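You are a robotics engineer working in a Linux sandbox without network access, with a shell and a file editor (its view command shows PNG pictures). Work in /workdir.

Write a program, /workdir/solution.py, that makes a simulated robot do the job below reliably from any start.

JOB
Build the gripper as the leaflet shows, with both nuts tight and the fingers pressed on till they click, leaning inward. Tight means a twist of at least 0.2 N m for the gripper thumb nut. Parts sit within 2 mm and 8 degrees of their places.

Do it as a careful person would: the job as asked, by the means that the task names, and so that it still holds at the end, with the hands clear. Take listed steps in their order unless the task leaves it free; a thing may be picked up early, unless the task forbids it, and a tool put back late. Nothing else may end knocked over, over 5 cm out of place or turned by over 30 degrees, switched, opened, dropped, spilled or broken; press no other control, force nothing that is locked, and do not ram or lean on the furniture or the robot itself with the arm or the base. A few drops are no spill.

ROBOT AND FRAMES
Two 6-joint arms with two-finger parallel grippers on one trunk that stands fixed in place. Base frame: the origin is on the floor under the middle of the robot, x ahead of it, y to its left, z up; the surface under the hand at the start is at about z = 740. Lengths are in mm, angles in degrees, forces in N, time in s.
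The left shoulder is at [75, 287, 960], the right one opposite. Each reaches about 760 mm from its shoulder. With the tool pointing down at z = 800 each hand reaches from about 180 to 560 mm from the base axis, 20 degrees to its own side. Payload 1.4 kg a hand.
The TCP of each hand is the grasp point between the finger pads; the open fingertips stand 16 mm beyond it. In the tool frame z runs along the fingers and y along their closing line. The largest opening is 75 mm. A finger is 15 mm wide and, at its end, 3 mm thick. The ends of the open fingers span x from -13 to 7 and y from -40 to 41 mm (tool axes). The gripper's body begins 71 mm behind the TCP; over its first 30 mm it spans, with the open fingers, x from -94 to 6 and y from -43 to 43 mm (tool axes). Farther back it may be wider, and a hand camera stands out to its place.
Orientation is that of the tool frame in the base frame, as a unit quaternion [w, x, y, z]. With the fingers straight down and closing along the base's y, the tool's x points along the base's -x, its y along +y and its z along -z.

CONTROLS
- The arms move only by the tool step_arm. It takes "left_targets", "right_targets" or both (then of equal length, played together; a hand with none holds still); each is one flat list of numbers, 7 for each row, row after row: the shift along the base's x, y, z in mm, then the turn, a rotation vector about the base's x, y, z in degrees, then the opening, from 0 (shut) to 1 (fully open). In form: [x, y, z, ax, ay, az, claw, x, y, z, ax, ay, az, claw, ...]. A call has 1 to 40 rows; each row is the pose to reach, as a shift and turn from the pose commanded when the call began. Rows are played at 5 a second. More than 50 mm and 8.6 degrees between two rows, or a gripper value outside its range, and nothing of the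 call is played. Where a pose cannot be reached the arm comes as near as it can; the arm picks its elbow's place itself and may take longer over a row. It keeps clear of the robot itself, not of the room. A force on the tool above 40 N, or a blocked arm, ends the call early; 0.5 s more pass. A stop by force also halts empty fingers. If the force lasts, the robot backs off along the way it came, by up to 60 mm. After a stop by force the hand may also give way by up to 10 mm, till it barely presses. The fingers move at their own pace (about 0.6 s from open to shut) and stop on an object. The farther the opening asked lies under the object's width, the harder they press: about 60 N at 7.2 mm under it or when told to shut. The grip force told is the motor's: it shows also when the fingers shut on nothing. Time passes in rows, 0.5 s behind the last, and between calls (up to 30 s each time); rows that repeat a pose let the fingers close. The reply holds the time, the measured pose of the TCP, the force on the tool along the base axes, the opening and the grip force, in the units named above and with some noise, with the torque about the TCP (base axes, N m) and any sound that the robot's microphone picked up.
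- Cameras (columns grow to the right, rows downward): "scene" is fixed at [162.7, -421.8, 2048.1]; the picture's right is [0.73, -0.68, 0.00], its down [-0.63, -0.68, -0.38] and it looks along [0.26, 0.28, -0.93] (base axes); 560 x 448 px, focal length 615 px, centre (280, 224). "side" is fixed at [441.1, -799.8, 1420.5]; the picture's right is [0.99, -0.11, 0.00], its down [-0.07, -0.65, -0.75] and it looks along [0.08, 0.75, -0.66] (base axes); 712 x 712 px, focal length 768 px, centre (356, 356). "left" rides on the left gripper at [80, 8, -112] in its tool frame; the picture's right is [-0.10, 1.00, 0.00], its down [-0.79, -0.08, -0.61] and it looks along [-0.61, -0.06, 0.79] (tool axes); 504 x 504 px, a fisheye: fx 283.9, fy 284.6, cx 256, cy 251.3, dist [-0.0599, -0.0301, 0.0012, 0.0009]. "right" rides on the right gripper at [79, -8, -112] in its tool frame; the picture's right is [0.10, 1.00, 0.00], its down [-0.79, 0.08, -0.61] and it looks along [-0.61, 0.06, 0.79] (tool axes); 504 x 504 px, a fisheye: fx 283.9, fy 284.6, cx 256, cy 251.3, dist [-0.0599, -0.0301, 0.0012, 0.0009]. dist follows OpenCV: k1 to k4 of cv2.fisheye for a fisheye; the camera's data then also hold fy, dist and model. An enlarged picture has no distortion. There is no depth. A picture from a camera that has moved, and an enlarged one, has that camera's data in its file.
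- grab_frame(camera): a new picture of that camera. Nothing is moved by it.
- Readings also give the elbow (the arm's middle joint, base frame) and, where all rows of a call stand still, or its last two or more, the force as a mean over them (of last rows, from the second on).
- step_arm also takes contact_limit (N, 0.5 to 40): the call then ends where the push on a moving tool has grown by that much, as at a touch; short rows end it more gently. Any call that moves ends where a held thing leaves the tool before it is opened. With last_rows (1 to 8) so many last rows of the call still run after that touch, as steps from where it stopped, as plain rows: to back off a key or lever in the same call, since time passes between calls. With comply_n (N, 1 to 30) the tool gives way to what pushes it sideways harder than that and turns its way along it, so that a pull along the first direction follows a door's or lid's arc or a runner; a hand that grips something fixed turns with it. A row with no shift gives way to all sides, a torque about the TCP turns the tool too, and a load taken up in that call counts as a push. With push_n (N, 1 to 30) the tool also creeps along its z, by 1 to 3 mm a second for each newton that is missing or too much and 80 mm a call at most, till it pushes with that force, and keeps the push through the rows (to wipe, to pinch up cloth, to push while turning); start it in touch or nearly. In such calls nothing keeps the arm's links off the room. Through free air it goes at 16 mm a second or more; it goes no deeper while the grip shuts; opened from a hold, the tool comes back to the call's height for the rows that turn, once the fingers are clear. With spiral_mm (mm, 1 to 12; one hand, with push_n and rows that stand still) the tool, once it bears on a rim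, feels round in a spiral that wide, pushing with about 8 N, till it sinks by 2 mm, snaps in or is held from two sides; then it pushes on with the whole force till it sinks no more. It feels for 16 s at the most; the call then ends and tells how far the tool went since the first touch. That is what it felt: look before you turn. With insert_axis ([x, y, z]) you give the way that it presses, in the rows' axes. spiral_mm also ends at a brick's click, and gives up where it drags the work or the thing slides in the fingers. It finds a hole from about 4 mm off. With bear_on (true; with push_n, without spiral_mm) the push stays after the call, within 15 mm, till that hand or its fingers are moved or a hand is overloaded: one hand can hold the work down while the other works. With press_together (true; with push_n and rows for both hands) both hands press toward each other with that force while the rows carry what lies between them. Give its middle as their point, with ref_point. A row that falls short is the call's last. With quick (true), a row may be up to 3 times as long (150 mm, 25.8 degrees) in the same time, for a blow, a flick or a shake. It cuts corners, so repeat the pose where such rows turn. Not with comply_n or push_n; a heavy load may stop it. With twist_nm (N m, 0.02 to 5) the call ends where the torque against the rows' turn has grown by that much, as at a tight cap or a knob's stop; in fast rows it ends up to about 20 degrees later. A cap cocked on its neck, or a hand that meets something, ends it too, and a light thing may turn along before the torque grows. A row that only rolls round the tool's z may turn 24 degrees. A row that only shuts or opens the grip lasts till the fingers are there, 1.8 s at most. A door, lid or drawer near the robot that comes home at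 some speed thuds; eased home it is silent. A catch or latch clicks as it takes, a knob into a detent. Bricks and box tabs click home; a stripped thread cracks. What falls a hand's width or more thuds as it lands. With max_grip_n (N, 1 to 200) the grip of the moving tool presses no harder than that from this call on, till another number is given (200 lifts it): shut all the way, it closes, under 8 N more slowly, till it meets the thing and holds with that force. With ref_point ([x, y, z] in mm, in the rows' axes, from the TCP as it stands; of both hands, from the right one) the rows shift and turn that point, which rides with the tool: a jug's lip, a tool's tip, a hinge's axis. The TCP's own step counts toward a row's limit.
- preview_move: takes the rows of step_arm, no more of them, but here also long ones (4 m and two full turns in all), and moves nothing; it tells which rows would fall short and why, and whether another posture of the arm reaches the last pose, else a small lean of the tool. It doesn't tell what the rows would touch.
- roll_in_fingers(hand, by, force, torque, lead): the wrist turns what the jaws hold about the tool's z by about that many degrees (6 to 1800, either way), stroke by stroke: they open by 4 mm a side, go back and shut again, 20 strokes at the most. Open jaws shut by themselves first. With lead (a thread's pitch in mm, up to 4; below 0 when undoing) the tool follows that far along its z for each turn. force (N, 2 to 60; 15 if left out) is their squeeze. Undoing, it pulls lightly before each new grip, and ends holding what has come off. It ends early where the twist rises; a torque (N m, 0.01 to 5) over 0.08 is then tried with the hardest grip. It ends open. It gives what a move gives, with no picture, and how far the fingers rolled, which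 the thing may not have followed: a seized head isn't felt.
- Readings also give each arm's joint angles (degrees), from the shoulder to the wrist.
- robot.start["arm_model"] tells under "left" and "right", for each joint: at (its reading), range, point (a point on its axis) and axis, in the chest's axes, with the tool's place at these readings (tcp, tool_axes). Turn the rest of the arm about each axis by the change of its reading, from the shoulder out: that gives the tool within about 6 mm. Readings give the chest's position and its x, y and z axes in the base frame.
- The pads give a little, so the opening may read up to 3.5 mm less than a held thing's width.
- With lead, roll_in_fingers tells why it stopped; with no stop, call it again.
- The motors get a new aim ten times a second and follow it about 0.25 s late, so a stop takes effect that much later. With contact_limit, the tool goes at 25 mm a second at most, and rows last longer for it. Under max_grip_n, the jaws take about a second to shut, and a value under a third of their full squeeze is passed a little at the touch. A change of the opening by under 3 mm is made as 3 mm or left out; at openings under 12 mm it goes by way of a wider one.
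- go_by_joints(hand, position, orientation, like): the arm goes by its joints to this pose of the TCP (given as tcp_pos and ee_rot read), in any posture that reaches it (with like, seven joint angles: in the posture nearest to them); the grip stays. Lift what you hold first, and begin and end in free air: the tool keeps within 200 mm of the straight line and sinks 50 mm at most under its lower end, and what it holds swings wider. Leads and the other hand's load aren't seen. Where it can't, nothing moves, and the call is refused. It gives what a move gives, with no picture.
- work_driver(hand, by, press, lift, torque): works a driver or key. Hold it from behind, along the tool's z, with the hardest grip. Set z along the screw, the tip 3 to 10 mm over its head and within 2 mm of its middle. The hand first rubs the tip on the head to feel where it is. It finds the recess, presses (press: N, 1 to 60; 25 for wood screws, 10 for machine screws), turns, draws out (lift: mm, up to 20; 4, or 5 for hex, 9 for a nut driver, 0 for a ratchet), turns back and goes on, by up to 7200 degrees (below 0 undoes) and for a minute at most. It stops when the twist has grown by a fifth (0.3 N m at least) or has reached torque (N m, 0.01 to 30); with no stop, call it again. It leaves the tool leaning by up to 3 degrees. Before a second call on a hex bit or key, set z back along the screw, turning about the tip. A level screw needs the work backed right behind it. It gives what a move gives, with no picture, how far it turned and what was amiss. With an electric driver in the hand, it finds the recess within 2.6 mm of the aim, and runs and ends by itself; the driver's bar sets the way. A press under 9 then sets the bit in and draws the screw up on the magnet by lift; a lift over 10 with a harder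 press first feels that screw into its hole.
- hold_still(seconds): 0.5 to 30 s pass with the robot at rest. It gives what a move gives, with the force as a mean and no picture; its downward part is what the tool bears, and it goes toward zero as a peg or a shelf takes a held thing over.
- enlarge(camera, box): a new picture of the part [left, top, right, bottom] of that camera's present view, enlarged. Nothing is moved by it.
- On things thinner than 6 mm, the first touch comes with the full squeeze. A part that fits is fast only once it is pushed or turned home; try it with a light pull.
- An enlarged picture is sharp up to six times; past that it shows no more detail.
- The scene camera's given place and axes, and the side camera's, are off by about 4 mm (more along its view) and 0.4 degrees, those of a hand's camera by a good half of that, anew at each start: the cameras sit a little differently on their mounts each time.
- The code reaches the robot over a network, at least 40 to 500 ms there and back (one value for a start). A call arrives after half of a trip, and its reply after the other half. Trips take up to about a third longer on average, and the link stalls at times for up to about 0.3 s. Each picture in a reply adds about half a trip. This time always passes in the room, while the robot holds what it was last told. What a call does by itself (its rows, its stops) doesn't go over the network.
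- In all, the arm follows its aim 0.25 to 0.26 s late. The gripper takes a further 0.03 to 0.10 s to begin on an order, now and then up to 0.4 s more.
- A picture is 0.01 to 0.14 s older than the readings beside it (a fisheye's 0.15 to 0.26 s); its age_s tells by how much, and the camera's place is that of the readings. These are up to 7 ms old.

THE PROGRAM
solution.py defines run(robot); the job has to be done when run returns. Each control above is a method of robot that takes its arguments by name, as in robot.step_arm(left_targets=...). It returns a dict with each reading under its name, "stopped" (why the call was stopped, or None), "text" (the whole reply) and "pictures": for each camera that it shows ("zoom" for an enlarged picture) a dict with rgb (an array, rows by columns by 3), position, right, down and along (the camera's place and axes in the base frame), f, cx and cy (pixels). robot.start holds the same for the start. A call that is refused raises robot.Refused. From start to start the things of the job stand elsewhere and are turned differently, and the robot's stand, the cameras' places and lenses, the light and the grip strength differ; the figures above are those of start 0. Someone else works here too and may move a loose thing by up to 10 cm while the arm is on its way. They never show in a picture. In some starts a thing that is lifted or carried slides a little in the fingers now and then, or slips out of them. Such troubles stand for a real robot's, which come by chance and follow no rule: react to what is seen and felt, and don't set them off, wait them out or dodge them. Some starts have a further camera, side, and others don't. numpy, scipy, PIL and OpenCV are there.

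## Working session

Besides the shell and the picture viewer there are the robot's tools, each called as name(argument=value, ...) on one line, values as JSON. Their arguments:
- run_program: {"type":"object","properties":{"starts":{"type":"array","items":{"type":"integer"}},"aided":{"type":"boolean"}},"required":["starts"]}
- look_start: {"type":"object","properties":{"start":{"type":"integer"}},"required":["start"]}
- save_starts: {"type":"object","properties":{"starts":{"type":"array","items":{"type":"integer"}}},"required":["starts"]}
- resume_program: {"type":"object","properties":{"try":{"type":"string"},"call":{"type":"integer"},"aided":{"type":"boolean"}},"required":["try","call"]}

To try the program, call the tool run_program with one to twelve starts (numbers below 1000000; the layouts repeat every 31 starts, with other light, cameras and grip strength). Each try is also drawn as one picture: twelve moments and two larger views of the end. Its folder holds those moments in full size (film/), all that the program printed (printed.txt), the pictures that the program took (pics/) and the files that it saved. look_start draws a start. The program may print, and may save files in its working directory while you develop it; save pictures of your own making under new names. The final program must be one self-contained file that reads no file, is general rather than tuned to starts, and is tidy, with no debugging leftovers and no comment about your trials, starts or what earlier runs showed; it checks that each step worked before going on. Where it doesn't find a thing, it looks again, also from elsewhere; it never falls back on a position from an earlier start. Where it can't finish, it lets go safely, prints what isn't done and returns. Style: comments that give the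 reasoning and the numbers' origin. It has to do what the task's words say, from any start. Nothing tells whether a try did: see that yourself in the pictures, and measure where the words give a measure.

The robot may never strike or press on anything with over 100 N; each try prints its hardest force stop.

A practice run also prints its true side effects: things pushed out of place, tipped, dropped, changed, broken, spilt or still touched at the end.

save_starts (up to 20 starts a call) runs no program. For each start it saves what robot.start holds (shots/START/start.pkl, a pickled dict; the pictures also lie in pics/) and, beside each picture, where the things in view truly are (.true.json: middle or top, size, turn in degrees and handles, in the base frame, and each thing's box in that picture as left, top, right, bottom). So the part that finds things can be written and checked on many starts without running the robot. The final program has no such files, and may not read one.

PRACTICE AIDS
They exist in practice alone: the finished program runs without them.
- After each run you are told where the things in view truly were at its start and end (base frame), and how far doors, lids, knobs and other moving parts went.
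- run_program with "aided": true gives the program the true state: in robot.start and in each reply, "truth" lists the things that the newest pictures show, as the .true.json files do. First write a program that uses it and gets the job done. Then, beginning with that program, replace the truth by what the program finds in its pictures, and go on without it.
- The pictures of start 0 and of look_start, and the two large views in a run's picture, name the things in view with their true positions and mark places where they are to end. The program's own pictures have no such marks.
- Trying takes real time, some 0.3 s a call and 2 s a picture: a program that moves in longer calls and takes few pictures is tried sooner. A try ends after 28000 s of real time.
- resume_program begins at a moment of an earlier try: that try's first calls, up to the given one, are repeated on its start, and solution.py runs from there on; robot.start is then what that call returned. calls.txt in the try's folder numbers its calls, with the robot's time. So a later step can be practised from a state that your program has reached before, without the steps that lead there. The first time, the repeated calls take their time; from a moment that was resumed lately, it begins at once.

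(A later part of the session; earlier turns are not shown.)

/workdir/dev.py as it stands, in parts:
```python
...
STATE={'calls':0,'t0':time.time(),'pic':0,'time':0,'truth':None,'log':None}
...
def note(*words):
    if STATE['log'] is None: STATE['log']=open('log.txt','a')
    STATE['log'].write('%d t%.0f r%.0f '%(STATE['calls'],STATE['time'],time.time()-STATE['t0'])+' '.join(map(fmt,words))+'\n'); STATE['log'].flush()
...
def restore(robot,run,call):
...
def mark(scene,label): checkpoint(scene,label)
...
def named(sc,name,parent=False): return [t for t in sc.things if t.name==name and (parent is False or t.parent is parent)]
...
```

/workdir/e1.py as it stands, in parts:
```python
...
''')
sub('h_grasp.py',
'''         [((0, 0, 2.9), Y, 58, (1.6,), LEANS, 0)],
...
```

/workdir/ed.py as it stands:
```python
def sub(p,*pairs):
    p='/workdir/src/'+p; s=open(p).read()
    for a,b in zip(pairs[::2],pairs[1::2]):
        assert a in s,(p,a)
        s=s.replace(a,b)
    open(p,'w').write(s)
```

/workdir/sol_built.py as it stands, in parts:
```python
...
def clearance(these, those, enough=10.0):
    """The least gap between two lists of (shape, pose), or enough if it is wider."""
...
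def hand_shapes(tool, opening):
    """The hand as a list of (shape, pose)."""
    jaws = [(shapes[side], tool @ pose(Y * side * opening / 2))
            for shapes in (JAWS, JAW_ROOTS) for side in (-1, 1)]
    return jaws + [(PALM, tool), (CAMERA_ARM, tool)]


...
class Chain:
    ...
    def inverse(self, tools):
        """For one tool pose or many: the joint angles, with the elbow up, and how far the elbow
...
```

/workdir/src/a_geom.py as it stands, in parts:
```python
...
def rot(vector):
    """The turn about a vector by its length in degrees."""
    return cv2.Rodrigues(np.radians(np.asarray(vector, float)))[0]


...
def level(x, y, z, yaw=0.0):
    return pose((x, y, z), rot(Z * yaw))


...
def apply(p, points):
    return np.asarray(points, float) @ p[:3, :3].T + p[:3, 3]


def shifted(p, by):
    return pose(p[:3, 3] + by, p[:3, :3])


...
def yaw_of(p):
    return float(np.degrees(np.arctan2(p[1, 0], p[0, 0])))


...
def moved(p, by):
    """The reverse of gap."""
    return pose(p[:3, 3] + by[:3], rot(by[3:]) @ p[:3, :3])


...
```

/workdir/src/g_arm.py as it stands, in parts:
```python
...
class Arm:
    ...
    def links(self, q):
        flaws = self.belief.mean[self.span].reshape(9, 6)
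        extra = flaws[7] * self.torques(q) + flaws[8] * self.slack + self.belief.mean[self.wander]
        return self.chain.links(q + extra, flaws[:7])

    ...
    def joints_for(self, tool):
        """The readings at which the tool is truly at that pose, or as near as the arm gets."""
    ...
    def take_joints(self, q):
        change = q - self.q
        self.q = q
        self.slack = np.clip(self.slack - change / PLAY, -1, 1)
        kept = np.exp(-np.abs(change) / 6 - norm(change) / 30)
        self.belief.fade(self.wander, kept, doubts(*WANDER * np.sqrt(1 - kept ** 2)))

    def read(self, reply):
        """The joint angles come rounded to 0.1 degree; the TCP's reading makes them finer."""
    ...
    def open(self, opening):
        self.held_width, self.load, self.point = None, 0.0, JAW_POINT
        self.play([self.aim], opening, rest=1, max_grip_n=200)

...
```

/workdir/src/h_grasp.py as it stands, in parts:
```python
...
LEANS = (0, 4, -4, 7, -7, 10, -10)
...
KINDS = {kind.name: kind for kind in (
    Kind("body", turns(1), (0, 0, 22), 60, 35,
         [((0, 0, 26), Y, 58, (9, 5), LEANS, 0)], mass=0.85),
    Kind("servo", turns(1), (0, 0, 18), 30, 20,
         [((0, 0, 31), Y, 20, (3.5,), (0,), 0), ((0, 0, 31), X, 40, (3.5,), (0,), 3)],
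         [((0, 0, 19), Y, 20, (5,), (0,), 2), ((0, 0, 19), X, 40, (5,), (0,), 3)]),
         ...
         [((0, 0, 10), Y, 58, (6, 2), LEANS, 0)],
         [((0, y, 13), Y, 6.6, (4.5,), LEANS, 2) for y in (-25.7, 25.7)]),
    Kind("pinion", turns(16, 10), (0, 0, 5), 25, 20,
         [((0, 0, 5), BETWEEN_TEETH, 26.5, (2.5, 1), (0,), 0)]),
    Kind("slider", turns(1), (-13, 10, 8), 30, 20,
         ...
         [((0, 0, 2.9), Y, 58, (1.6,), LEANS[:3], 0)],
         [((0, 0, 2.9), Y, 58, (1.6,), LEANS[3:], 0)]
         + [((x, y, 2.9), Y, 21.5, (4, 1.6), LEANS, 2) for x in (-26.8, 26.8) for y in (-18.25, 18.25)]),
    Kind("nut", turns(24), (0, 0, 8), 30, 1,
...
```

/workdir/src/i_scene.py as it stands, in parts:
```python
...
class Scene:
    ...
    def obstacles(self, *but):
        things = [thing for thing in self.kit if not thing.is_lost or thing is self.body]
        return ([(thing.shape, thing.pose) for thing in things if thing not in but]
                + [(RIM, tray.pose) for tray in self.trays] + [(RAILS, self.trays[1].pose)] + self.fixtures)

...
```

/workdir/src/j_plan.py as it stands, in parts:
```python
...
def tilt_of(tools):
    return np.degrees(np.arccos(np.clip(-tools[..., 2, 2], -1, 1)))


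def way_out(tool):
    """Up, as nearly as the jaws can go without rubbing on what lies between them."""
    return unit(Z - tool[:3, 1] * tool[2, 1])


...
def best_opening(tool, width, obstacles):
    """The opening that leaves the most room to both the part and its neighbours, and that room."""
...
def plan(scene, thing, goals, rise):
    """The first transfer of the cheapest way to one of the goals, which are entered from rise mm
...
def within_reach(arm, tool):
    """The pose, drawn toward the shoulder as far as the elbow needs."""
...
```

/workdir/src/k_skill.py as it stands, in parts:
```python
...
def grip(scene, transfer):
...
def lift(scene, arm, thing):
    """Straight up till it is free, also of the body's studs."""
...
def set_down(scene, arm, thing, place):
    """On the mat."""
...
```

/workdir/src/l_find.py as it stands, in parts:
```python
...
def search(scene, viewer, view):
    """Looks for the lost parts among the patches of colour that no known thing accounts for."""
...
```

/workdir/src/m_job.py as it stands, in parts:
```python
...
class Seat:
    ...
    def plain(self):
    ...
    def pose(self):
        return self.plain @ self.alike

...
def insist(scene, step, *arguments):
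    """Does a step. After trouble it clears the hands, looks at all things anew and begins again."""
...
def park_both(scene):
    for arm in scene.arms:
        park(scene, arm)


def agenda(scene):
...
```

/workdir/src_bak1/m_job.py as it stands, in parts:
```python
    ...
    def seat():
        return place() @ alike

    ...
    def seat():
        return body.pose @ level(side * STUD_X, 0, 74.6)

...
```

```bash
cd /workdir && cat > t21.py <<'E'
from dev import *
sc=restore(None,'045_start6201',183); arm=sc.arms[1]; arm.load=0
for el in (32,26,22):
    q=np.array([-3.06,77+(32-el)/2,el,65+(32-el)/2,89.9,-90.1]); arm.take_joints(q); arm.aim=q.copy()
    start=arm.pose; print('elbow',el,start[:3,3],arm.offsets,arm.chain.inverse(start)[1])
    goal=within_reach(arm,shifted(start,way_out(start)*135)); way=gap(start,goal); print(' goal',goal[:3,3])
    for k in range(12):
        t=moved(start,way*(k+1)/12); j=arm.joints_for(t); print('   ',j,gap(t,arm.links(j)[-1]))
E
python t21.py
```

```text
elbow 32 [ 619.66 -363.49  765.65] [  0.98  -9.43  18.04 -14.79  -0.21  -2.32] 36.280070280817675
 goal [ 591.16 -363.68  897.6 ]
    [ -3.07  74.5   34.49  65.01  89.9  -90.11] [-0.  0. -0.  0.  0. -0.]
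    [ -3.08  72.31  36.35  65.34  89.89 -90.12] [-0.  0.  0. -0. -0.  0.]
    [ -3.09  70.34  37.75  65.91  89.89 -90.13] [ 0. -0.  0. -0. -0.  0.]
    [ -3.1   68.54  38.77  66.69  89.88 -90.14] [ 0. -0.  0. -0. -0. -0.]
    [ -3.11  66.91  39.46  67.63  89.87 -90.15] [ 0. -0.  0. -0. -0. -0.]
    [ -3.12  65.42  39.84  68.74  89.86 -90.17] [ 0. -0.  0. -0. -0. -0.]
    [ -3.13  64.08  39.93  69.99  89.85 -90.18] [ 0. -0.  0. -0. -0. -0.]
    [ -3.14  62.87  39.74  71.38  89.84 -90.19] [ 0. -0.  0. -0. -0. -0.]
    [ -3.15  61.81  39.26  72.93  89.83 -90.21] [ 0. -0.  0. -0. -0. -0.]
    [ -3.16  60.91  38.47  74.63  89.82 -90.22] [ 0. -0.  0. -0. -0. -0.]
    [ -3.17  60.17  37.33  76.5   89.8  -90.24] [ 0. -0.  0. -0. -0. -0.]
    [ -3.18  59.65  35.79  78.56  89.79 -90.25] [ 0. -0.  0. -0. -0. -0.]
elbow 26 [ 622.54 -363.66  765.36] [  0.98 -11.34  21.93 -16.78  -0.19  -2.31] 34.1757816604714
 goal [ 584.12 -362.66  897.32]
    [ -3.06  76.15  31.24  66.61  89.91 -90.1 ] [ 0.  0.  0. -0. -0.  0.]
    [ -3.07  73.17  34.7   66.13  89.91 -90.1 ] [ 0. -0.  0. -0. -0.  0.]
    [ -3.07  70.6   37.29  66.11  89.91 -90.1 ] [ 0. -0.  0. -0. -0.  0.]
    [ -3.07  68.31  39.3   66.39  89.91 -90.1 ] [ 0. -0.  0. -0. -0. -0.]
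    [ -3.07  66.22  40.87  66.9   89.9  -90.11] [ 0. -0.  0. -0. -0. -0.]
    [ -3.07  64.31  42.08  67.61  89.9  -90.11] [ 0. -0.  0. -0. -0. -0.]
    [ -3.07  62.54  42.98  68.48  89.89 -90.11] [ 0. -0.  0. -0. -0. -0.]
    [ -3.08  60.91  43.59  69.49  89.88 -90.12] [ 0. -0.  0. -0. -0. -0.]
    [ -3.08  59.41  43.94  70.65  89.88 -90.12] [ 0. -0.  0. -0. -0. -0.]
    [ -3.08  58.03  44.03  71.94  89.87 -90.13] [ 0. -0.  0. -0. -0. -0.]
    [ -3.08  56.78  43.87  73.35  89.86 -90.13] [ 0. -0.  0. -0. -0. -0.]
    [ -3.08  55.65  43.45  74.9   89.85 -90.14] [ 0. -0.  0. -0. -0. -0.]
elbow 22 [ 623.7  -363.74  765.12] [  0.97 -12.87  25.06 -18.37  -0.18  -2.3 ] 33.30039116679816
 goal [ 580.31 -362.15  897.08]
    [ -3.06  76.85  29.89  67.26  89.92 -90.09] [ 0. -0.  0. -0. -0.  0.]
    [ -3.06  73.42  34.25  66.33  89.92 -90.09] [ 0. -0.  0. -0. -0.  0.]
    [ -3.06  70.56  37.42  66.01  89.92 -90.09] [ 0. -0.  0. -0. -0.  0.]
    [ -3.06  68.04  39.89  66.07  89.92 -90.08] [ 0. -0.  0. -0. -0. -0.]
    [ -3.05  65.75  41.86  66.39  89.92 -90.08] [ 0. -0.  0. -0. -0. -0.]
    [ -3.05  63.65  43.42  66.93  89.92 -90.08] [ 0. -0.  0. -0. -0. -0.]
    [ -3.05  61.7   44.66  67.64  89.91 -90.08] [ 0. -0.  0. -0. -0. -0.]
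    [ -3.04  59.9   45.6   68.5   89.91 -90.08] [ 0. -0.  0. -0. -0. -0.]
    [ -3.04  58.21  46.27  69.51  89.9  -90.08] [ 0. -0.  0. -0. -0. -0.]
    [ -3.04  56.65  46.7   70.65  89.9  -90.08] [ 0. -0.  0. -0. -0. -0.]
    [ -3.03  55.21  46.88  71.92  89.89 -90.08] [ 0. -0.  0. -0. -0. -0.]
    [ -3.03  53.88  46.82  73.3   89.88 -90.08] [ 0. -0.  0. -0. -0. -0.]
```

```bash
cd /workdir && cat > solution.py <<'E'
def run(robot):
    print(robot.start["text"])
    print({k: v for k, v in robot.start.items() if k.startswith("right")})
    robot.grab_frame(camera="right"); robot.grab_frame(camera="scene")
E
```

```text
(no output)
```

resume_program(try="044_start6201", call=747)

```text
start 6201: the program ran to its end; ended at 1003 s after 2 calls; force stops 0; side effects: none; picture: runs/046_start6201/film.png
truly, at the start (base frame, mm): gripper body middle [468.0, -120.0, 784.0], turned -74.0 degrees; servo motor middle [545.0, 80.0, 770.0], turned -90.0 degrees; guide frame middle [618.0, 145.0, 752.0], turned -90.0 degrees; brass pinion middle [546.0, 130.0, 749.0], turned -90.0 degrees; slotted cover middle [622.0, -345.0, 755.0], turned -90.0 degrees; brass spacer middle [545.0, 225.0, 750.0], turned -90.0 degrees; toothed slider middle [479.0, 166.0, 759.0], turned -90.0 degrees; rubber fingertip middle [540.0, -240.0, 757.0], turned -174.0 degrees; brass spacer middle [477.0, 225.0, 750.0], turned -90.0 degrees; toothed slider middle [479.0, 78.0, 759.0], turned -90.0 degrees; rubber fingertip middle [477.0, -350.0, 757.0], turned -90.0 degrees; gripper thumb nut middle [522.0, -401.0, 751.0], turned 162.0 degrees; gripper finger middle [521.0, -312.0, 754.0], turned -90.0 degrees; gripper thumb nut middle [566.0, -410.0, 751.0], turned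 -100.0 degrees; gripper finger middle [453.0, -290.0, 754.0], turned 167.0 degrees; gripper drive tray middle [550.0, 145.0, 746.0], turned -90.0 degrees
truly, at the end (base frame, mm): gripper body middle [312.0, 5.0, 784.0], turned 89.0 degrees; servo motor middle [312.0, -5.0, 782.0], turned 89.0 degrees; guide frame middle [312.0, 5.0, 801.0], turned -91.0 degrees; brass pinion middle [312.0, 5.0, 803.0], turned 27.0 degrees; slotted cover middle [639.0, -347.0, 755.0], turned -98.0 degrees; brass spacer middle [311.0, -61.0, 786.0], turned 52.0 degrees; toothed slider middle [305.0, 8.0, 814.0], turned 89.0 degrees; rubber fingertip middle [540.0, -240.0, 757.0], turned -174.0 degrees; brass spacer middle [312.0, 71.0, 786.0], turned 171.0 degrees; toothed slider middle [319.0, 2.0, 814.0], turned -92.0 degrees; rubber fingertip middle [477.0, -350.0, 757.0], turned -90.0 degrees; gripper thumb nut middle [522.0, -401.0, 751.0], turned 162.0 degrees; gripper finger middle [485.0, -311.0, 754.0], turned -96.0 degrees; gripper thumb nut middle [566.0, -410.0, 751.0], turned -100.0 degrees; gripper finger middle [452.0, -289.0, 754.0], turned 165.0 degrees; gripper finger tray middle [550.0, -345.0, 746.0], turned -90.0 degrees
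time_s: 1001.6
left_tcp_pos: [280.3, 359.8, 987.4]
left_ee_rot: [-0.009, -0.058, 0.998, 0.017]
left_wrist_force: [0.5, -0.5, 0.3]
left_wrist_torque: [0.01, -0.01, -0.03]
left_width: 28.1
left_gripper_force: 0.0
left_joint angles: [-12.6, 0.6, 0.0, 102.5, 77.6, 92.1, -5.9]
left_elbow: [82.1, 304.9, 1224.2]
right_tcp_pos: [559.3, -323.6, 917.0]
right_ee_rot: [0.057, -0.686, 0.723, -0.058]
right_wrist_force: [-10.6, -1.5, -3.4]
right_wrist_torque: [0.01, -0.03, 0.03]
right_width: 12.0
right_gripper_force: 0.1
right_joint angles: [2.6, 46.4, 0.0, 54.5, 69.8, 90.7, -84.5]
right_elbow: [271.0, -290.9, 1142.0]
right joints allow a turn about the tool's z of: [50.0, -30.0]
chest position: [-0.1, -0.2, 960.3]
chest axes: [[1.0, 0.0, 0.0], [0.0, 1.0, 0.0], [0.0, 0.0, 1.0]]
stops so far: 1
stopped in row 12 (right hand): the arm was blocked; the commanded pose is now the measured one
{'right_tcp_pos': [559.3, -323.6, 917.0], 'right_ee_rot': [0.057, -0.686, 0.723, -0.058], 'right_wrist_force': [-10.6, -1.5, -3.4], 'right_wrist_torque': [0.01, -0.03, 0.03], 'right_width': 12.0, 'right_gripper_force': 0.1, 'right_joint angles': [2.6, 46.4, 0.0, 54.5, 69.8, 90.7, -84.5], 'right_elbow': [271.0, -290.9, 1142.0], "right joints allow a turn about the tool's z of": [50.0, -30.0]}
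```

```bash
cd /workdir && cp -r src src_bak12 && cat > e2.py <<'E'
from ed import sub
sub('h_grasp.py','''         [((0, y, 13), Y, 6.6, (4.5,), LEANS, 2) for y in (-25.7, 25.7)]),
''','''         [((0, y, 13), Y, 6.6, (4.5,), LEANS, 2) for y in (-25.7, 25.7)]
         + [((x, 0, 14), X, 35, (4,), (0,), 12) for x in (-58.5, 58.5)]),
''','''         [((0, 0, 2.9), Y, 58, (1.6,), LEANS[3:], 0)]
''','''         # Far out, the hand has to lean by 30 degrees: then the jaws' corners go into the two slots.
         [((0, 0, 2.9), Y, 58, (1.6,), LEANS[3:], 0), ((0, 0, 8), X, 24, (4.6,), (0,), 2)]
''')
E
PYTHONPATH=/workdir python e2.py && cat > t22.py <<'E'
from dev import *
import glob,re
STATE['log']=open('/dev/null','w')
k=KINDS['cover']; g,w,c,p,f,b=k.grasps
for t in g[w==24]: print(t[:3,3],t[:3,2],t[:3,0], tilt_of(t), clearance(hand_shapes(t,31),[(k.shape,np.eye(4))],5))
for r in sorted(glob.glob('runs/04[35]*')+glob.glob('runs/039*')):
    for name in ('cover','frame'):
        m=re.search(r'CHECKPOINT (\d+) (step \d+ )?'+name,open(r+'/log.txt').read())
        if not m: continue
        try: sc=restore(None,r[5:],int(m[1]))
        except Exception as e: print(r,e); continue
        agenda(sc); seat=sc.seats[name,1]; th=named(sc,name)[0]; t0=time.time()
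        for push in (0,20):
            th.nominal=shifted(th.nominal,X*push)
            tr=plan(sc,th,[seat.plain@a for a in seat.alikes],seat.entry)
            if tr is None: print(r,name,push,None); continue
            tool=th.pose@tr.alike@tr.grasp
            print(r,name,push,th.pose[:2,3],tr.arm.hand,'cost %.1f w %.1f tilt %.0f'%(tr.cost,tr.width,tilt_of(tool)),'elbow %.0f'%tr.arm.joints_for(tool)[2],'room',best_opening(tool,tr.width,sc.obstacles(th)),'place',tr.place[:3,3],'%.0f'%yaw_of(tr.place),'%.0fs'%(time.time()-t0))
E
python t22.py
```

```text
runs/039_start1060 cover 0 [ 624.53 -340.3 ] right cost 27.0 w 21.5 tilt 7 elbow 37 room (np.float64(37.5), 6) place [ 340.   -190.    744.34] 90 3s
runs/039_start1060 cover 20 [ 644.53 -340.3 ] right cost 32.6 w 21.5 tilt 10 elbow 29 room (np.float64(37.5), 6) place [ 340. -190.  745.] 90 6s
runs/039_start1060 frame 0 [614.58 151.  ] left cost 18.6 w 6.6 tilt 11 elbow 48 room (np.float64(22.6), 6) place [310. 280. 740.] 60 5s
runs/039_start1060 frame 20 [634.58 151.  ] left cost 20.9 w 6.6 tilt 14 elbow 52 room (np.float64(22.6), 6) place [310. 280. 740.] 60 9s
runs/039_start1061 cover 0 [ 622.33 -188.62] right cost 27.1 w 21.5 tilt 7 elbow 43 room (np.float64(37.5), 6) place [ 310.   -280.    744.34] 0 2s
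runs/039_start1061 cover 20 [ 642.33 -188.62] right cost 32.7 w 21.5 tilt 10 elbow 36 room (np.float64(37.5), 6) place [ 310. -280.  745.] 120 4s
runs/039_start1061 frame 0 [610.76 303.17] left cost 16.7 w 6.6 tilt 4 elbow 51 room (np.float64(22.6), 6) place [310. 280. 740.] 0 3s
runs/039_start1061 frame 20 [630.76 303.17] left cost 20.3 w 6.6 tilt 10 elbow 55 room (np.float64(22.6), 6) place [310. 280. 740.] 0 6s
runs/039_start1062 cover 0 [ 625.96 -248.06] right cost 27.8 w 21.5 tilt 7 elbow 40 room (np.float64(37.5), 6) place [ 310.   -280.    744.34] 120 2s
runs/039_start1062 cover 20 [ 645.96 -248.06] right cost 33.6 w 21.5 tilt 10 elbow 32 room (np.float64(37.5), 6) place [ 310. -280.  745.] 0 4s
runs/039_start1062 frame 0 [619.62 243.48] left cost 18.4 w 6.6 tilt 7 elbow 55 room (np.float64(22.6), 6) place [310. 280. 740.] 75 3s
runs/039_start1062 frame 20 [639.62 243.48] left cost 20.7 w 6.6 tilt 10 elbow 50 room (np.float64(22.6), 6) place [310. 280. 740.] 75 7s
runs/039_start1063 cover 0 [ 621.48 -236.63] right cost 26.3 w 21.5 tilt 7 elbow 45 room (np.float64(37.5), 6) place [ 310.   -280.    744.34] 120 2s
runs/039_start1063 cover 20 [ 641.48 -236.63] right cost 31.8 w 21.5 tilt 10 elbow 39 room (np.float64(37.5), 6) place [ 310. -280.  745.] 120 4s
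runs/039_start1063 frame 0 [612.05 254.56] left cost 16.5 w 6.6 tilt 4 elbow 52 room (np.float64(22.6), 6) place [310. 280. 740.] 60 4s
runs/039_start1063 frame 20 [632.05 254.56] left cost 20.2 w 6.6 tilt 7 elbow 47 room (np.float64(22.6), 6) place [310. 280. 740.] 60 7s
runs/039_start1068 cover 0 [ 620.46 -247.1 ] right cost 25.3 w 21.5 tilt 7 elbow 52 room (np.float64(37.5), 6) place [ 310.   -280.    744.34] 120 2s
runs/039_start1068 cover 20 [ 640.46 -247.1 ] right cost 30.5 w 21.5 tilt 10 elbow 47 room (np.float64(37.5), 6) place [ 310. -280.  745.] 120 4s
runs/039_start1068 frame 0 [620.9  245.32] left cost 18.4 w 6.6 tilt 7 elbow 51 room (np.float64(22.6), 6) place [310. 280. 740.] 60 4s
runs/039_start1068 frame 20 [640.9  245.32] left cost 21.4 w 6.6 tilt 10 elbow 46 room (np.float64(22.6), 6) place [310. 280. 740.] 60 7s
runs/039_start1073 cover 0 [ 630.29 -145.09] right cost 29.7 w 21.5 tilt 10 elbow 48 room (np.float64(37.5), 6) place [ 340. -190.  745.] 0 2s
runs/039_start1073 cover 20 None
runs/039_start1073 frame 0 [626.93 345.55] left cost 19.4 w 6.6 tilt 7 elbow 45 room (np.float64(17.6), np.float64(5.5)) place [340. 190. 740.] 0 5s
runs/039_start1073 frame 20 [646.93 345.55] left cost 23.2 w 6.6 tilt 10 elbow 39 room (np.float64(22.6), 6) place [340. 190. 740.] 0 9s
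runs/043_start14 cover 0 [ 618.75 -247.71] right cost 24.8 w 21.5 tilt 7 elbow 52 room (np.float64(37.5), 6) place [ 310.   -280.    744.34] 120 2s
runs/043_start14 cover 20 [ 638.75 -247.71] right cost 30.0 w 21.5 tilt 10 elbow 47 room (np.float64(37.5), 6) place [ 310. -280.  745.] 120 4s
runs/043_start14 frame 0 [619.51 244.32] left cost 18.4 w 6.6 tilt 7 elbow 52 room (np.float64(22.6), 6) place [310. 280. 740.] 60 3s
runs/043_start14 frame 20 [639.51 244.32] left cost 21.2 w 6.6 tilt 10 elbow 47 room (np.float64(22.6), 6) place [310. 280. 740.] 60 7s
runs/043_start2046 cover 0 [ 616.96 -344.82] right cost 24.7 w 21.5 tilt 7 elbow 51 room (np.float64(37.5), np.float64(5.724554652620725)) place [ 310.   -280.    744.34] 75 2s
runs/043_start2046 cover 20 [ 636.96 -344.82] right cost 29.7 w 21.5 tilt 10 elbow 46 room (np.float64(37.5), 6) place [ 310. -280.  745.] 75 4s
runs/043_start2046 frame 0 [613.94 154.04] left cost 19.0 w 6.6 tilt 20 elbow 48 room (np.float64(22.6), 6) place [310. 280. 740.] 0 4s
runs/043_start2046 frame 20 [633.94 154.04] left cost 20.9 w 6.6 tilt 14 elbow 50 room (np.float64(22.6), 6) place [310. 280. 740.] 45 8s
runs/043_start23 cover 0 [ 616.71 -248.56] right cost 24.7 w 21.5 tilt 7 elbow 51 room (np.float64(37.5), 6) place [ 310.   -280.    744.34] 120 2s
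runs/043_start23 cover 20 [ 636.71 -248.56] right cost 29.5 w 21.5 tilt 10 elbow 46 room (np.float64(37.5), 6) place [ 310. -280.  745.] 120 4s
runs/043_start23 frame 0 [609.77 243.9 ] left cost 16.5 w 6.6 tilt 4 elbow 50 room (np.float64(22.6), 6) place [310. 280. 740.] 60 4s
runs/043_start23 frame 20 [629.77 243.9 ] left cost 20.0 w 6.6 tilt 7 elbow 45 room (np.float64(22.6), 6) place [310. 280. 740.] 0 7s
runs/043_start5004 cover 0 [ 626.97 -285.78] right cost 27.8 w 21.5 tilt 7 elbow 39 room (np.float64(37.5), 6) place [ 310.   -280.    744.34] 30 2s
runs/043_start5004 cover 20 [ 646.97 -285.78] right cost 33.7 w 21.5 tilt 10 elbow 31 room (np.float64(37.5), 6) place [ 310. -280.  745.] 30 4s
runs/043_start5004 frame 0 [615.51 204.62] left cost 17.7 w 6.6 tilt 11 elbow 51 room (np.float64(22.6), 6) place [310. 280. 740.] 0 4s
runs/043_start5004 frame 20 [635.51 204.62] left cost 20.3 w 6.6 tilt 10 elbow 52 room (np.float64(22.6), 6) place [310. 280. 740.] 60 8s
runs/043_start5006 cover 0 [ 622.83 -247.65] right cost 26.0 w 21.5 tilt 7 elbow 49 room (np.float64(37.5), 6) place [ 310.   -280.    744.34] 120 2s
runs/043_start5006 cover 20 [ 642.83 -247.65] right cost 31.4 w 21.5 tilt 10 elbow 44 room (np.float64(37.5), 6) place [ 310. -280.  745.] 0 4s
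runs/043_start5006 frame 0 [624.2  243.43] left cost 18.7 w 6.6 tilt 7 elbow 48 room (np.float64(22.6), 6) place [310. 280. 740.] 0 4s
runs/043_start5006 frame 20 [644.2  243.43] left cost 22.4 w 6.6 tilt 10 elbow 42 room (np.float64(22.6), 6) place [310. 280. 740.] 60 8s
runs/043_start5017 cover 0 [ 625.86 -350.12] right cost 27.5 w 21.5 tilt 7 elbow 42 room (np.float64(37.5), 6) place [ 340.   -190.    744.34] 0 3s
runs/043_start5017 cover 20 [ 645.86 -350.12] right cost 33.4 w 21.5 tilt 10 elbow 35 room (np.float64(37.5), 6) place [ 340. -190.  745.] 0 5s
runs/043_start5017 frame 0 [626.07 140.8 ] left cost 20.4 w 6.6 tilt 21 elbow 46 room (np.float64(22.6), 6) place [340. 190. 740.] 150 4s
runs/043_start5017 frame 20 [646.07 140.8 ] left cost 23.8 w 6.6 tilt 22 elbow 40 room (np.float64(22.6), 6) place [340. 190. 740.] 150 9s
runs/045_start6201 cover 0 [ 634.14 -338.34] right cost 30.5 w 21.5 tilt 10 elbow 40 room (np.float64(37.5), 6) place [ 340. -190.  745.] 0 2s
runs/045_start6201 cover 20 None
```

```bash
cd /workdir && cat > t23.py <<'E'
from dev import *
k=KINDS['cover']
for pz,depth in ((8,4.6),(8,4.0),(7.5,4),(7,3.5),(9,5.5),(8.5,4.5)):
  for step in (2,3,4,32,33,34):
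    for side in (1,-1):
        along=rot(X*10*step)@-Z; turn=np.c_[np.cross(side*X,along),side*X,along]
        t=pose(np.array([0,0,pz])-turn@[PAD_X,0,JAW_END-depth],turn)
        c=clearance(hand_shapes(t,31),[(k.shape,np.eye(4))],5)
        pts=apply(t,JAWS[1].corners); low=pts[pts[:,2].argmin()]
        if step<5 and t[2,0]<0: print(pz,depth,step,side,'%.2f'%c,low)
E
python t23.py; grep -n "def clearance" -A22 src/b_shape.py
```

```text
8 4.6 2 -1 0.98 [ 0.   -4.44  1.49]
8 4.6 3 -1 0.89 [ 0.   -3.24  0.82]
8 4.6 4 -1 0.72 [ 0.   -1.95  0.36]
8 4.0 2 -1 1.17 [ 0.   -4.65  2.05]
8 4.0 3 -1 1.16 [ 0.   -3.54  1.34]
8 4.0 4 -1 0.72 [ 0.   -2.33  0.82]
7.5 4 2 -1 1.17 [ 0.   -4.65  1.55]
7.5 4 3 -1 0.91 [ 0.   -3.54  0.84]
7.5 4 4 -1 0.40 [ 0.   -2.33  0.32]
7 3.5 2 -1 1.00 [ 0.   -4.82  1.52]
7 3.5 3 -1 0.66 [ 0.   -3.79  0.77]
7 3.5 4 -1 0.08 [ 0.   -2.65  0.21]
9 5.5 2 -1 0.67 [ 0.   -4.13  1.64]
9 5.5 3 -1 0.89 [ 0.   -2.79  1.04]
9 5.5 4 -1 1.36 [ 0.   -1.37  0.67]
8.5 4.5 2 -1 1.08 [ 0.   -4.47  2.08]
8.5 4.5 3 -1 1.25 [ 0.   -3.29  1.4 ]
8.5 4.5 4 -1 1.04 [ 0.   -2.01  0.94]
178:def clearance(these, those, enough=10.0):
179-    """The least gap between two lists of (shape, pose), or enough if it is wider."""
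180-    least = enough
181-    for a, at_a in these:
182-        for b, at_b in those:
183-            b_in_a = inv(at_a) @ at_b
184-            if norm(apply(b_in_a, b.middle) - a.middle) > a.radius + b.radius + least:
185-                continue
186-            for one, other, place in ((a, b, b_in_a), (b, a, inv(b_in_a))):
187-                points = apply(place, other.skin)
188-                points = points[np.all(np.abs(points - one.middle) < one.half + least, 1)]
189-                if len(points):
190-                    least = min(least, one.distance(points).min())
191-    return least
192-
193-
```

```bash
cd /workdir && sed -i 's/((0, 0, 8), X, 24, (4.6,), (0,), 2)/((0, 0, 9.3), X, 24, (4.9,), (0,), 2)/' src/h_grasp.py && sed -i "s/glob.glob('runs\/04\[35\]\*')+glob.glob('runs\/039\*')/glob.glob('runs\/045*')+glob.glob('runs\/039*106[018]')+glob.glob('runs\/039*1073')/; s/for name in ('cover','frame')/for name in ('cover',)/" t22.py && python t22.py
```

```text
[ 0.    6.42 18.41] [ 0.   -0.5  -0.87] [ 0.    0.87 -0.5 ] 30.00000000000003 1.621982776686596
[ 0.   -6.42 18.41] [ 0.    0.5  -0.87] [ 0.   -0.87 -0.5 ] 29.999999999999993 1.621982776686596
runs/039_start1060 cover 0 [ 624.53 -340.3 ] right cost 19.3 w 24.0 tilt 30 elbow 65 room (np.float64(40.0), 6) place [ 340.   -190.    740.34] 0 3s
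runs/039_start1060 cover 20 [ 644.53 -340.3 ] right cost 19.3 w 24.0 tilt 30 elbow 53 room (np.float64(40.0), 6) place [ 340.   -190.    740.34] 0 5s
runs/039_start1061 cover 0 [ 622.33 -188.62] right cost 19.3 w 24.0 tilt 30 elbow 62 room (np.float64(40.0), 6) place [ 310.   -280.    740.34] 0 2s
runs/039_start1061 cover 20 [ 642.33 -188.62] right cost 19.3 w 24.0 tilt 30 elbow 50 room (np.float64(40.0), 6) place [ 310.   -280.    740.34] 0 5s
runs/039_start1068 cover 0 [ 620.46 -247.1 ] right cost 19.2 w 24.0 tilt 30 elbow 71 room (np.float64(40.0), 6) place [ 310.   -280.    740.34] 15 2s
runs/039_start1068 cover 20 [ 640.46 -247.1 ] right cost 19.2 w 24.0 tilt 30 elbow 61 room (np.float64(40.0), 6) place [ 310.   -280.    740.34] 15 5s
runs/039_start1073 cover 0 [ 630.29 -145.09] right cost 19.3 w 24.0 tilt 30 elbow 55 room (np.float64(40.0), 6) place [ 340.   -190.    740.34] 0 2s
runs/039_start1073 cover 20 [ 650.29 -145.09] right cost 24.3 w 24.0 tilt 30 elbow 40 room (np.float64(40.0), 6) place [ 340.   -190.    740.34] 135 5s
runs/045_start6201 cover 0 [ 634.14 -338.34] right cost 19.2 w 24.0 tilt 30 elbow 57 room (np.float64(40.0), 6) place [ 340.   -190.    740.34] 0 3s
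runs/045_start6201 cover 20 [ 654.14 -338.34] right cost 20.3 w 24.0 tilt 30 elbow 44 room (np.float64(40.0), 6) place [ 340.   -190.    740.34] 135 5s
```

```bash
cd /workdir && cat > sol_cover.py <<'E'
import sys; sys.path.insert(0,'/workdir')
from dev import *
@guarded
def run(robot):
    sc=Scene(robot); agenda(sc)
    insist(sc,get_ready)
    g=KINDS['frame'].grasps; g[2][(g[1]==6.6)]+=50; g[2][(g[1]==58)&~(g[4]>0)]+=50
    for name in ('cover','frame'):
        mark(sc,name)
        def step(sc):
            th=named(sc,name)[0]
            if th.pose[0,3]<500: return
            if name=='frame': g[2][g[1]==58]+=(tilt_of(g[0][g[1]==58])>1)*50
            tr=plan(sc,th,[level(*BENCH,MAT_Z+60,y) for y in (90,-90)],20)
            note('PLAN',name,tr.arm.hand,'cost',tr.cost,'width',tr.width,'goal',tr.goal,'tilt',tilt_of(th.pose@tr.alike@tr.grasp),0)
            grip(sc,tr); lift(sc,tr.arm,th); set_down(sc,tr.arm,th,tr.place)
        insist(sc,step)
    park_both(sc)
E
cp sol_cover.py solution.py
```

```text
(no output)
```

run_program(starts=[6201,1073,6206,6203], aided=true)

```text
start 6201: the program ran to its end; ended at 220 s after 147 calls; force stops 0; side effects: none; picture: runs/047_start6201/film.png
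truly, at the start (base frame, mm): gripper body middle [468.0, -120.0, 784.0], turned -74.0 degrees; servo motor middle [545.0, 80.0, 770.0], turned -90.0 degrees; guide frame middle [618.0, 145.0, 752.0], turned -90.0 degrees; brass pinion middle [546.0, 130.0, 749.0], turned -90.0 degrees; slotted cover middle [622.0, -345.0, 755.0], turned -90.0 degrees; brass spacer middle [545.0, 225.0, 750.0], turned -90.0 degrees; toothed slider middle [479.0, 166.0, 759.0], turned -90.0 degrees; rubber fingertip middle [540.0, -240.0, 757.0], turned -174.0 degrees; brass spacer middle [477.0, 225.0, 750.0], turned -90.0 degrees; toothed slider middle [479.0, 78.0, 759.0], turned -90.0 degrees; rubber fingertip middle [477.0, -350.0, 757.0], turned -90.0 degrees; gripper thumb nut middle [522.0, -401.0, 751.0], turned 162.0 degrees; gripper finger middle [521.0, -312.0, 754.0], turned -90.0 degrees; gripper thumb nut middle [566.0, -410.0, 751.0], turned -100.0 degrees; gripper finger middle [453.0, -290.0, 754.0], turned 167.0 degrees; gripper drive tray middle [550.0, 145.0, 746.0], turned -90.0 degrees
truly, at the end (base frame, mm): gripper body middle [468.0, -120.0, 784.0], turned -74.0 degrees; servo motor middle [545.0, 80.0, 770.0], turned -90.0 degrees; guide frame middle [335.0, 192.0, 748.0], turned 164.0 degrees; brass pinion middle [546.0, 130.0, 749.0], turned -90.0 degrees; slotted cover middle [332.0, -190.0, 743.0], turned -46.0 degrees; brass spacer middle [545.0, 225.0, 750.0], turned -90.0 degrees; toothed slider middle [479.0, 166.0, 759.0], turned -90.0 degrees; rubber fingertip middle [540.0, -240.0, 757.0], turned -174.0 degrees; brass spacer middle [477.0, 225.0, 750.0], turned -90.0 degrees; toothed slider middle [479.0, 78.0, 759.0], turned -90.0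 degrees; rubber fingertip middle [477.0, -350.0, 757.0], turned -90.0 degrees; gripper thumb nut middle [522.0, -401.0, 751.0], turned 162.0 degrees; gripper finger middle [521.0, -312.0, 754.0], turned -90.0 degrees; gripper thumb nut middle [566.0, -410.0, 751.0], turned -100.0 degrees; gripper finger middle [453.0, -290.0, 754.0], turned 167.0 degrees; gripper drive tray middle [550.0, 145.0, 746.0], turned -90.0 degrees
calls 147 real 204 cpu 31

start 1073: the program ran to its end; ended at 176 s after 156 calls; force stops 0; side effects: none; picture: runs/047_start1073/film.png
truly, at the start (base frame, mm): gripper body middle [533.0, 90.0, 784.0], turned 123.0 degrees; servo motor middle [545.0, 280.0, 770.0], turned -90.0 degrees; guide frame middle [618.0, 345.0, 752.0], turned -90.0 degrees; brass pinion middle [559.0, 343.0, 749.0], turned 165.0 degrees; slotted cover middle [622.0, -145.0, 755.0], turned -90.0 degrees; brass spacer middle [545.0, 425.0, 750.0], turned -90.0 degrees; toothed slider middle [479.0, 366.0, 759.0], turned -90.0 degrees; rubber fingertip middle [509.0, -71.0, 757.0], turned -164.0 degrees; brass spacer middle [477.0, 425.0, 750.0], turned -90.0 degrees; toothed slider middle [479.0, 278.0, 759.0], turned -90.0 degrees; rubber fingertip middle [549.0, -117.0, 757.0], turned 72.0 degrees; gripper thumb nut middle [583.0, -41.0, 751.0], turned 77.0 degrees; gripper finger middle [545.0, -77.0, 772.0], turned -90.0 degrees; gripper thumb nut middle [560.0, -236.0, 751.0], turned 144.0 degrees; gripper finger middle [487.0, -120.0, 754.0], turned -115.0 degrees; gripper drive tray middle [550.0, 345.0, 746.0], turned -90.0 degrees
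truly, at the end (base frame, mm): gripper body middle [533.0, 90.0, 784.0], turned 123.0 degrees; servo motor middle [545.0, 280.0, 770.0], turned -90.0 degrees; guide frame middle [295.0, 390.0, 748.0], turned -150.0 degrees; brass pinion middle [559.0, 343.0, 749.0], turned 165.0 degrees; slotted cover middle [336.0, 184.0, 743.0], turned 0.0 degrees; brass spacer middle [545.0, 425.0, 750.0], turned -90.0 degrees; toothed slider middle [479.0, 366.0, 759.0], turned -90.0 degrees; rubber fingertip middle [509.0, -71.0, 757.0], turned -164.0 degrees; brass spacer middle [477.0, 425.0, 750.0], turned -90.0 degrees; toothed slider middle [479.0, 278.0, 759.0], turned -90.0 degrees; rubber fingertip middle [549.0, -117.0, 757.0], turned 72.0 degrees; gripper thumb nut middle [583.0, -41.0, 751.0], turned 77.0 degrees; gripper finger middle [545.0, -77.0, 772.0], turned -90.0 degrees; gripper thumb nut middle [560.0, -236.0, 751.0], turned 144.0 degrees; gripper finger middle [487.0, -120.0, 754.0], turned -115.0 degrees; gripper finger tray middle [550.0, -145.0, 746.0], turned -90.0 degrees
calls 156 real 182 cpu 31

start 6206: the program ran to its end; ended at 204 s after 143 calls; force stops 0; side effects: none; picture: runs/047_start6206/film.png
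truly, at the start (base frame, mm): gripper body middle [524.0, -119.0, 784.0], turned 163.0 degrees; servo motor middle [545.0, 80.0, 770.0], turned -90.0 degrees; guide frame middle [618.0, 145.0, 752.0], turned -90.0 degrees; brass pinion middle [547.0, 154.0, 749.0], turned 77.0 degrees; slotted cover middle [622.0, -345.0, 755.0], turned -90.0 degrees; brass spacer middle [545.0, 225.0, 750.0], turned -90.0 degrees; toothed slider middle [479.0, 166.0, 759.0], turned -90.0 degrees; rubber fingertip middle [506.0, -379.0, 757.0], turned -112.0 degrees; brass spacer middle [477.0, 225.0, 750.0], turned -90.0 degrees; toothed slider middle [462.0, 75.0, 759.0], turned -43.0 degrees; rubber fingertip middle [519.0, -252.0, 757.0], turned -130.0 degrees; gripper thumb nut middle [545.0, -420.0, 751.0], turned -90.0 degrees; gripper finger middle [549.0, -310.0, 754.0], turned 56.0 degrees; gripper thumb nut middle [477.0, -420.0, 751.0], turned -90.0 degrees; gripper finger middle [477.0, -277.0, 772.0], turned -90.0 degrees; gripper drive tray middle [550.0, 145.0, 746.0], turned -90.0 degrees
truly, at the end (base frame, mm): gripper body middle [524.0, -119.0, 784.0], turned 163.0 degrees; servo motor middle [545.0, 80.0, 770.0], turned -90.0 degrees; guide frame middle [338.0, 190.0, 748.0], turned 165.0 degrees; brass pinion middle [547.0, 154.0, 749.0], turned 77.0 degrees; slotted cover middle [333.0, -195.0, 743.0], turned 15.0 degrees; brass spacer middle [545.0, 225.0, 750.0], turned -90.0 degrees; toothed slider middle [479.0, 166.0, 759.0], turned -90.0 degrees; rubber fingertip middle [506.0, -379.0, 757.0], turned -112.0 degrees; brass spacer middle [477.0, 225.0, 750.0], turned -90.0 degrees; toothed slider middle [462.0, 75.0, 759.0], turned -43.0 degrees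; rubber fingertip middle [519.0, -252.0, 757.0], turned -130.0 degrees; gripper thumb nut middle [545.0, -420.0, 751.0], turned -90.0 degrees; gripper finger middle [549.0, -310.0, 754.0], turned 56.0 degrees; gripper thumb nut middle [477.0, -420.0, 751.0], turned -90.0 degrees; gripper finger middle [477.0, -277.0, 772.0], turned -90.0 degrees; gripper drive tray middle [550.0, 145.0, 746.0], turned -90.0 degrees
calls 143 real 198 cpu 31

start 6203: the program ran to its end; ended at 233 s after 143 calls; force stops 0; side effects: none; picture: runs/047_start6203/film.png
truly, at the start (base frame, mm): gripper body middle [478.0, -120.0, 784.0], turned 19.0 degrees; servo motor middle [553.0, 89.0, 770.0], turned -89.0 degrees; guide frame middle [625.0, 154.0, 752.0], turned -89.0 degrees; brass pinion middle [564.0, 178.0, 749.0], turned -2.0 degrees; slotted cover middle [633.0, -339.0, 755.0], turned -86.0 degrees; brass spacer middle [551.0, 234.0, 750.0], turned -89.0 degrees; toothed slider middle [509.0, 161.0, 759.0], turned -87.0 degrees; rubber fingertip middle [516.0, -380.0, 757.0], turned -151.0 degrees; brass spacer middle [483.0, 233.0, 750.0], turned -89.0 degrees; toothed slider middle [499.0, 95.0, 759.0], turned 4.0 degrees; rubber fingertip middle [494.0, -295.0, 757.0], turned -172.0 degrees; gripper thumb nut middle [561.0, -419.0, 751.0], turned -86.0 degrees; gripper finger middle [525.0, -268.0, 754.0], turned -46.0 degrees; gripper thumb nut middle [494.0, -424.0, 751.0], turned -86.0 degrees; gripper finger middle [456.0, -269.0, 754.0], turned -19.0 degrees; gripper drive tray middle [557.0, 154.0, 746.0], turned -89.0 degrees
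truly, at the end (base frame, mm): gripper body middle [478.0, -120.0, 784.0], turned 19.0 degrees; servo motor middle [553.0, 89.0, 770.0], turned -89.0 degrees; guide frame middle [318.0, 278.0, 748.0], turned 180.0 degrees; brass pinion middle [564.0, 178.0, 749.0], turned -2.0 degrees; slotted cover middle [312.0, -284.0, 743.0], turned 0.0 degrees; brass spacer middle [551.0, 234.0, 750.0], turned -89.0 degrees; toothed slider middle [509.0, 161.0, 759.0], turned -87.0 degrees; rubber fingertip middle [516.0, -380.0, 757.0], turned -151.0 degrees; brass spacer middle [483.0, 233.0, 750.0], turned -89.0 degrees; toothed slider middle [499.0, 95.0, 759.0], turned 4.0 degrees; rubber fingertip middle [494.0, -295.0, 757.0], turned -172.0 degrees; gripper thumb nut middle [561.0, -419.0, 751.0], turned -86.0 degrees; gripper finger middle [525.0, -268.0, 754.0], turned -46.0 degrees; gripper thumb nut middle [494.0, -424.0, 751.0], turned -86.0 degrees; gripper finger middle [456.0, -269.0, 754.0], turned -19.0 degrees; gripper drive tray middle [557.0, 154.0, 746.0], turned -89.0 degrees
calls 143 real 220 cpu 30
```

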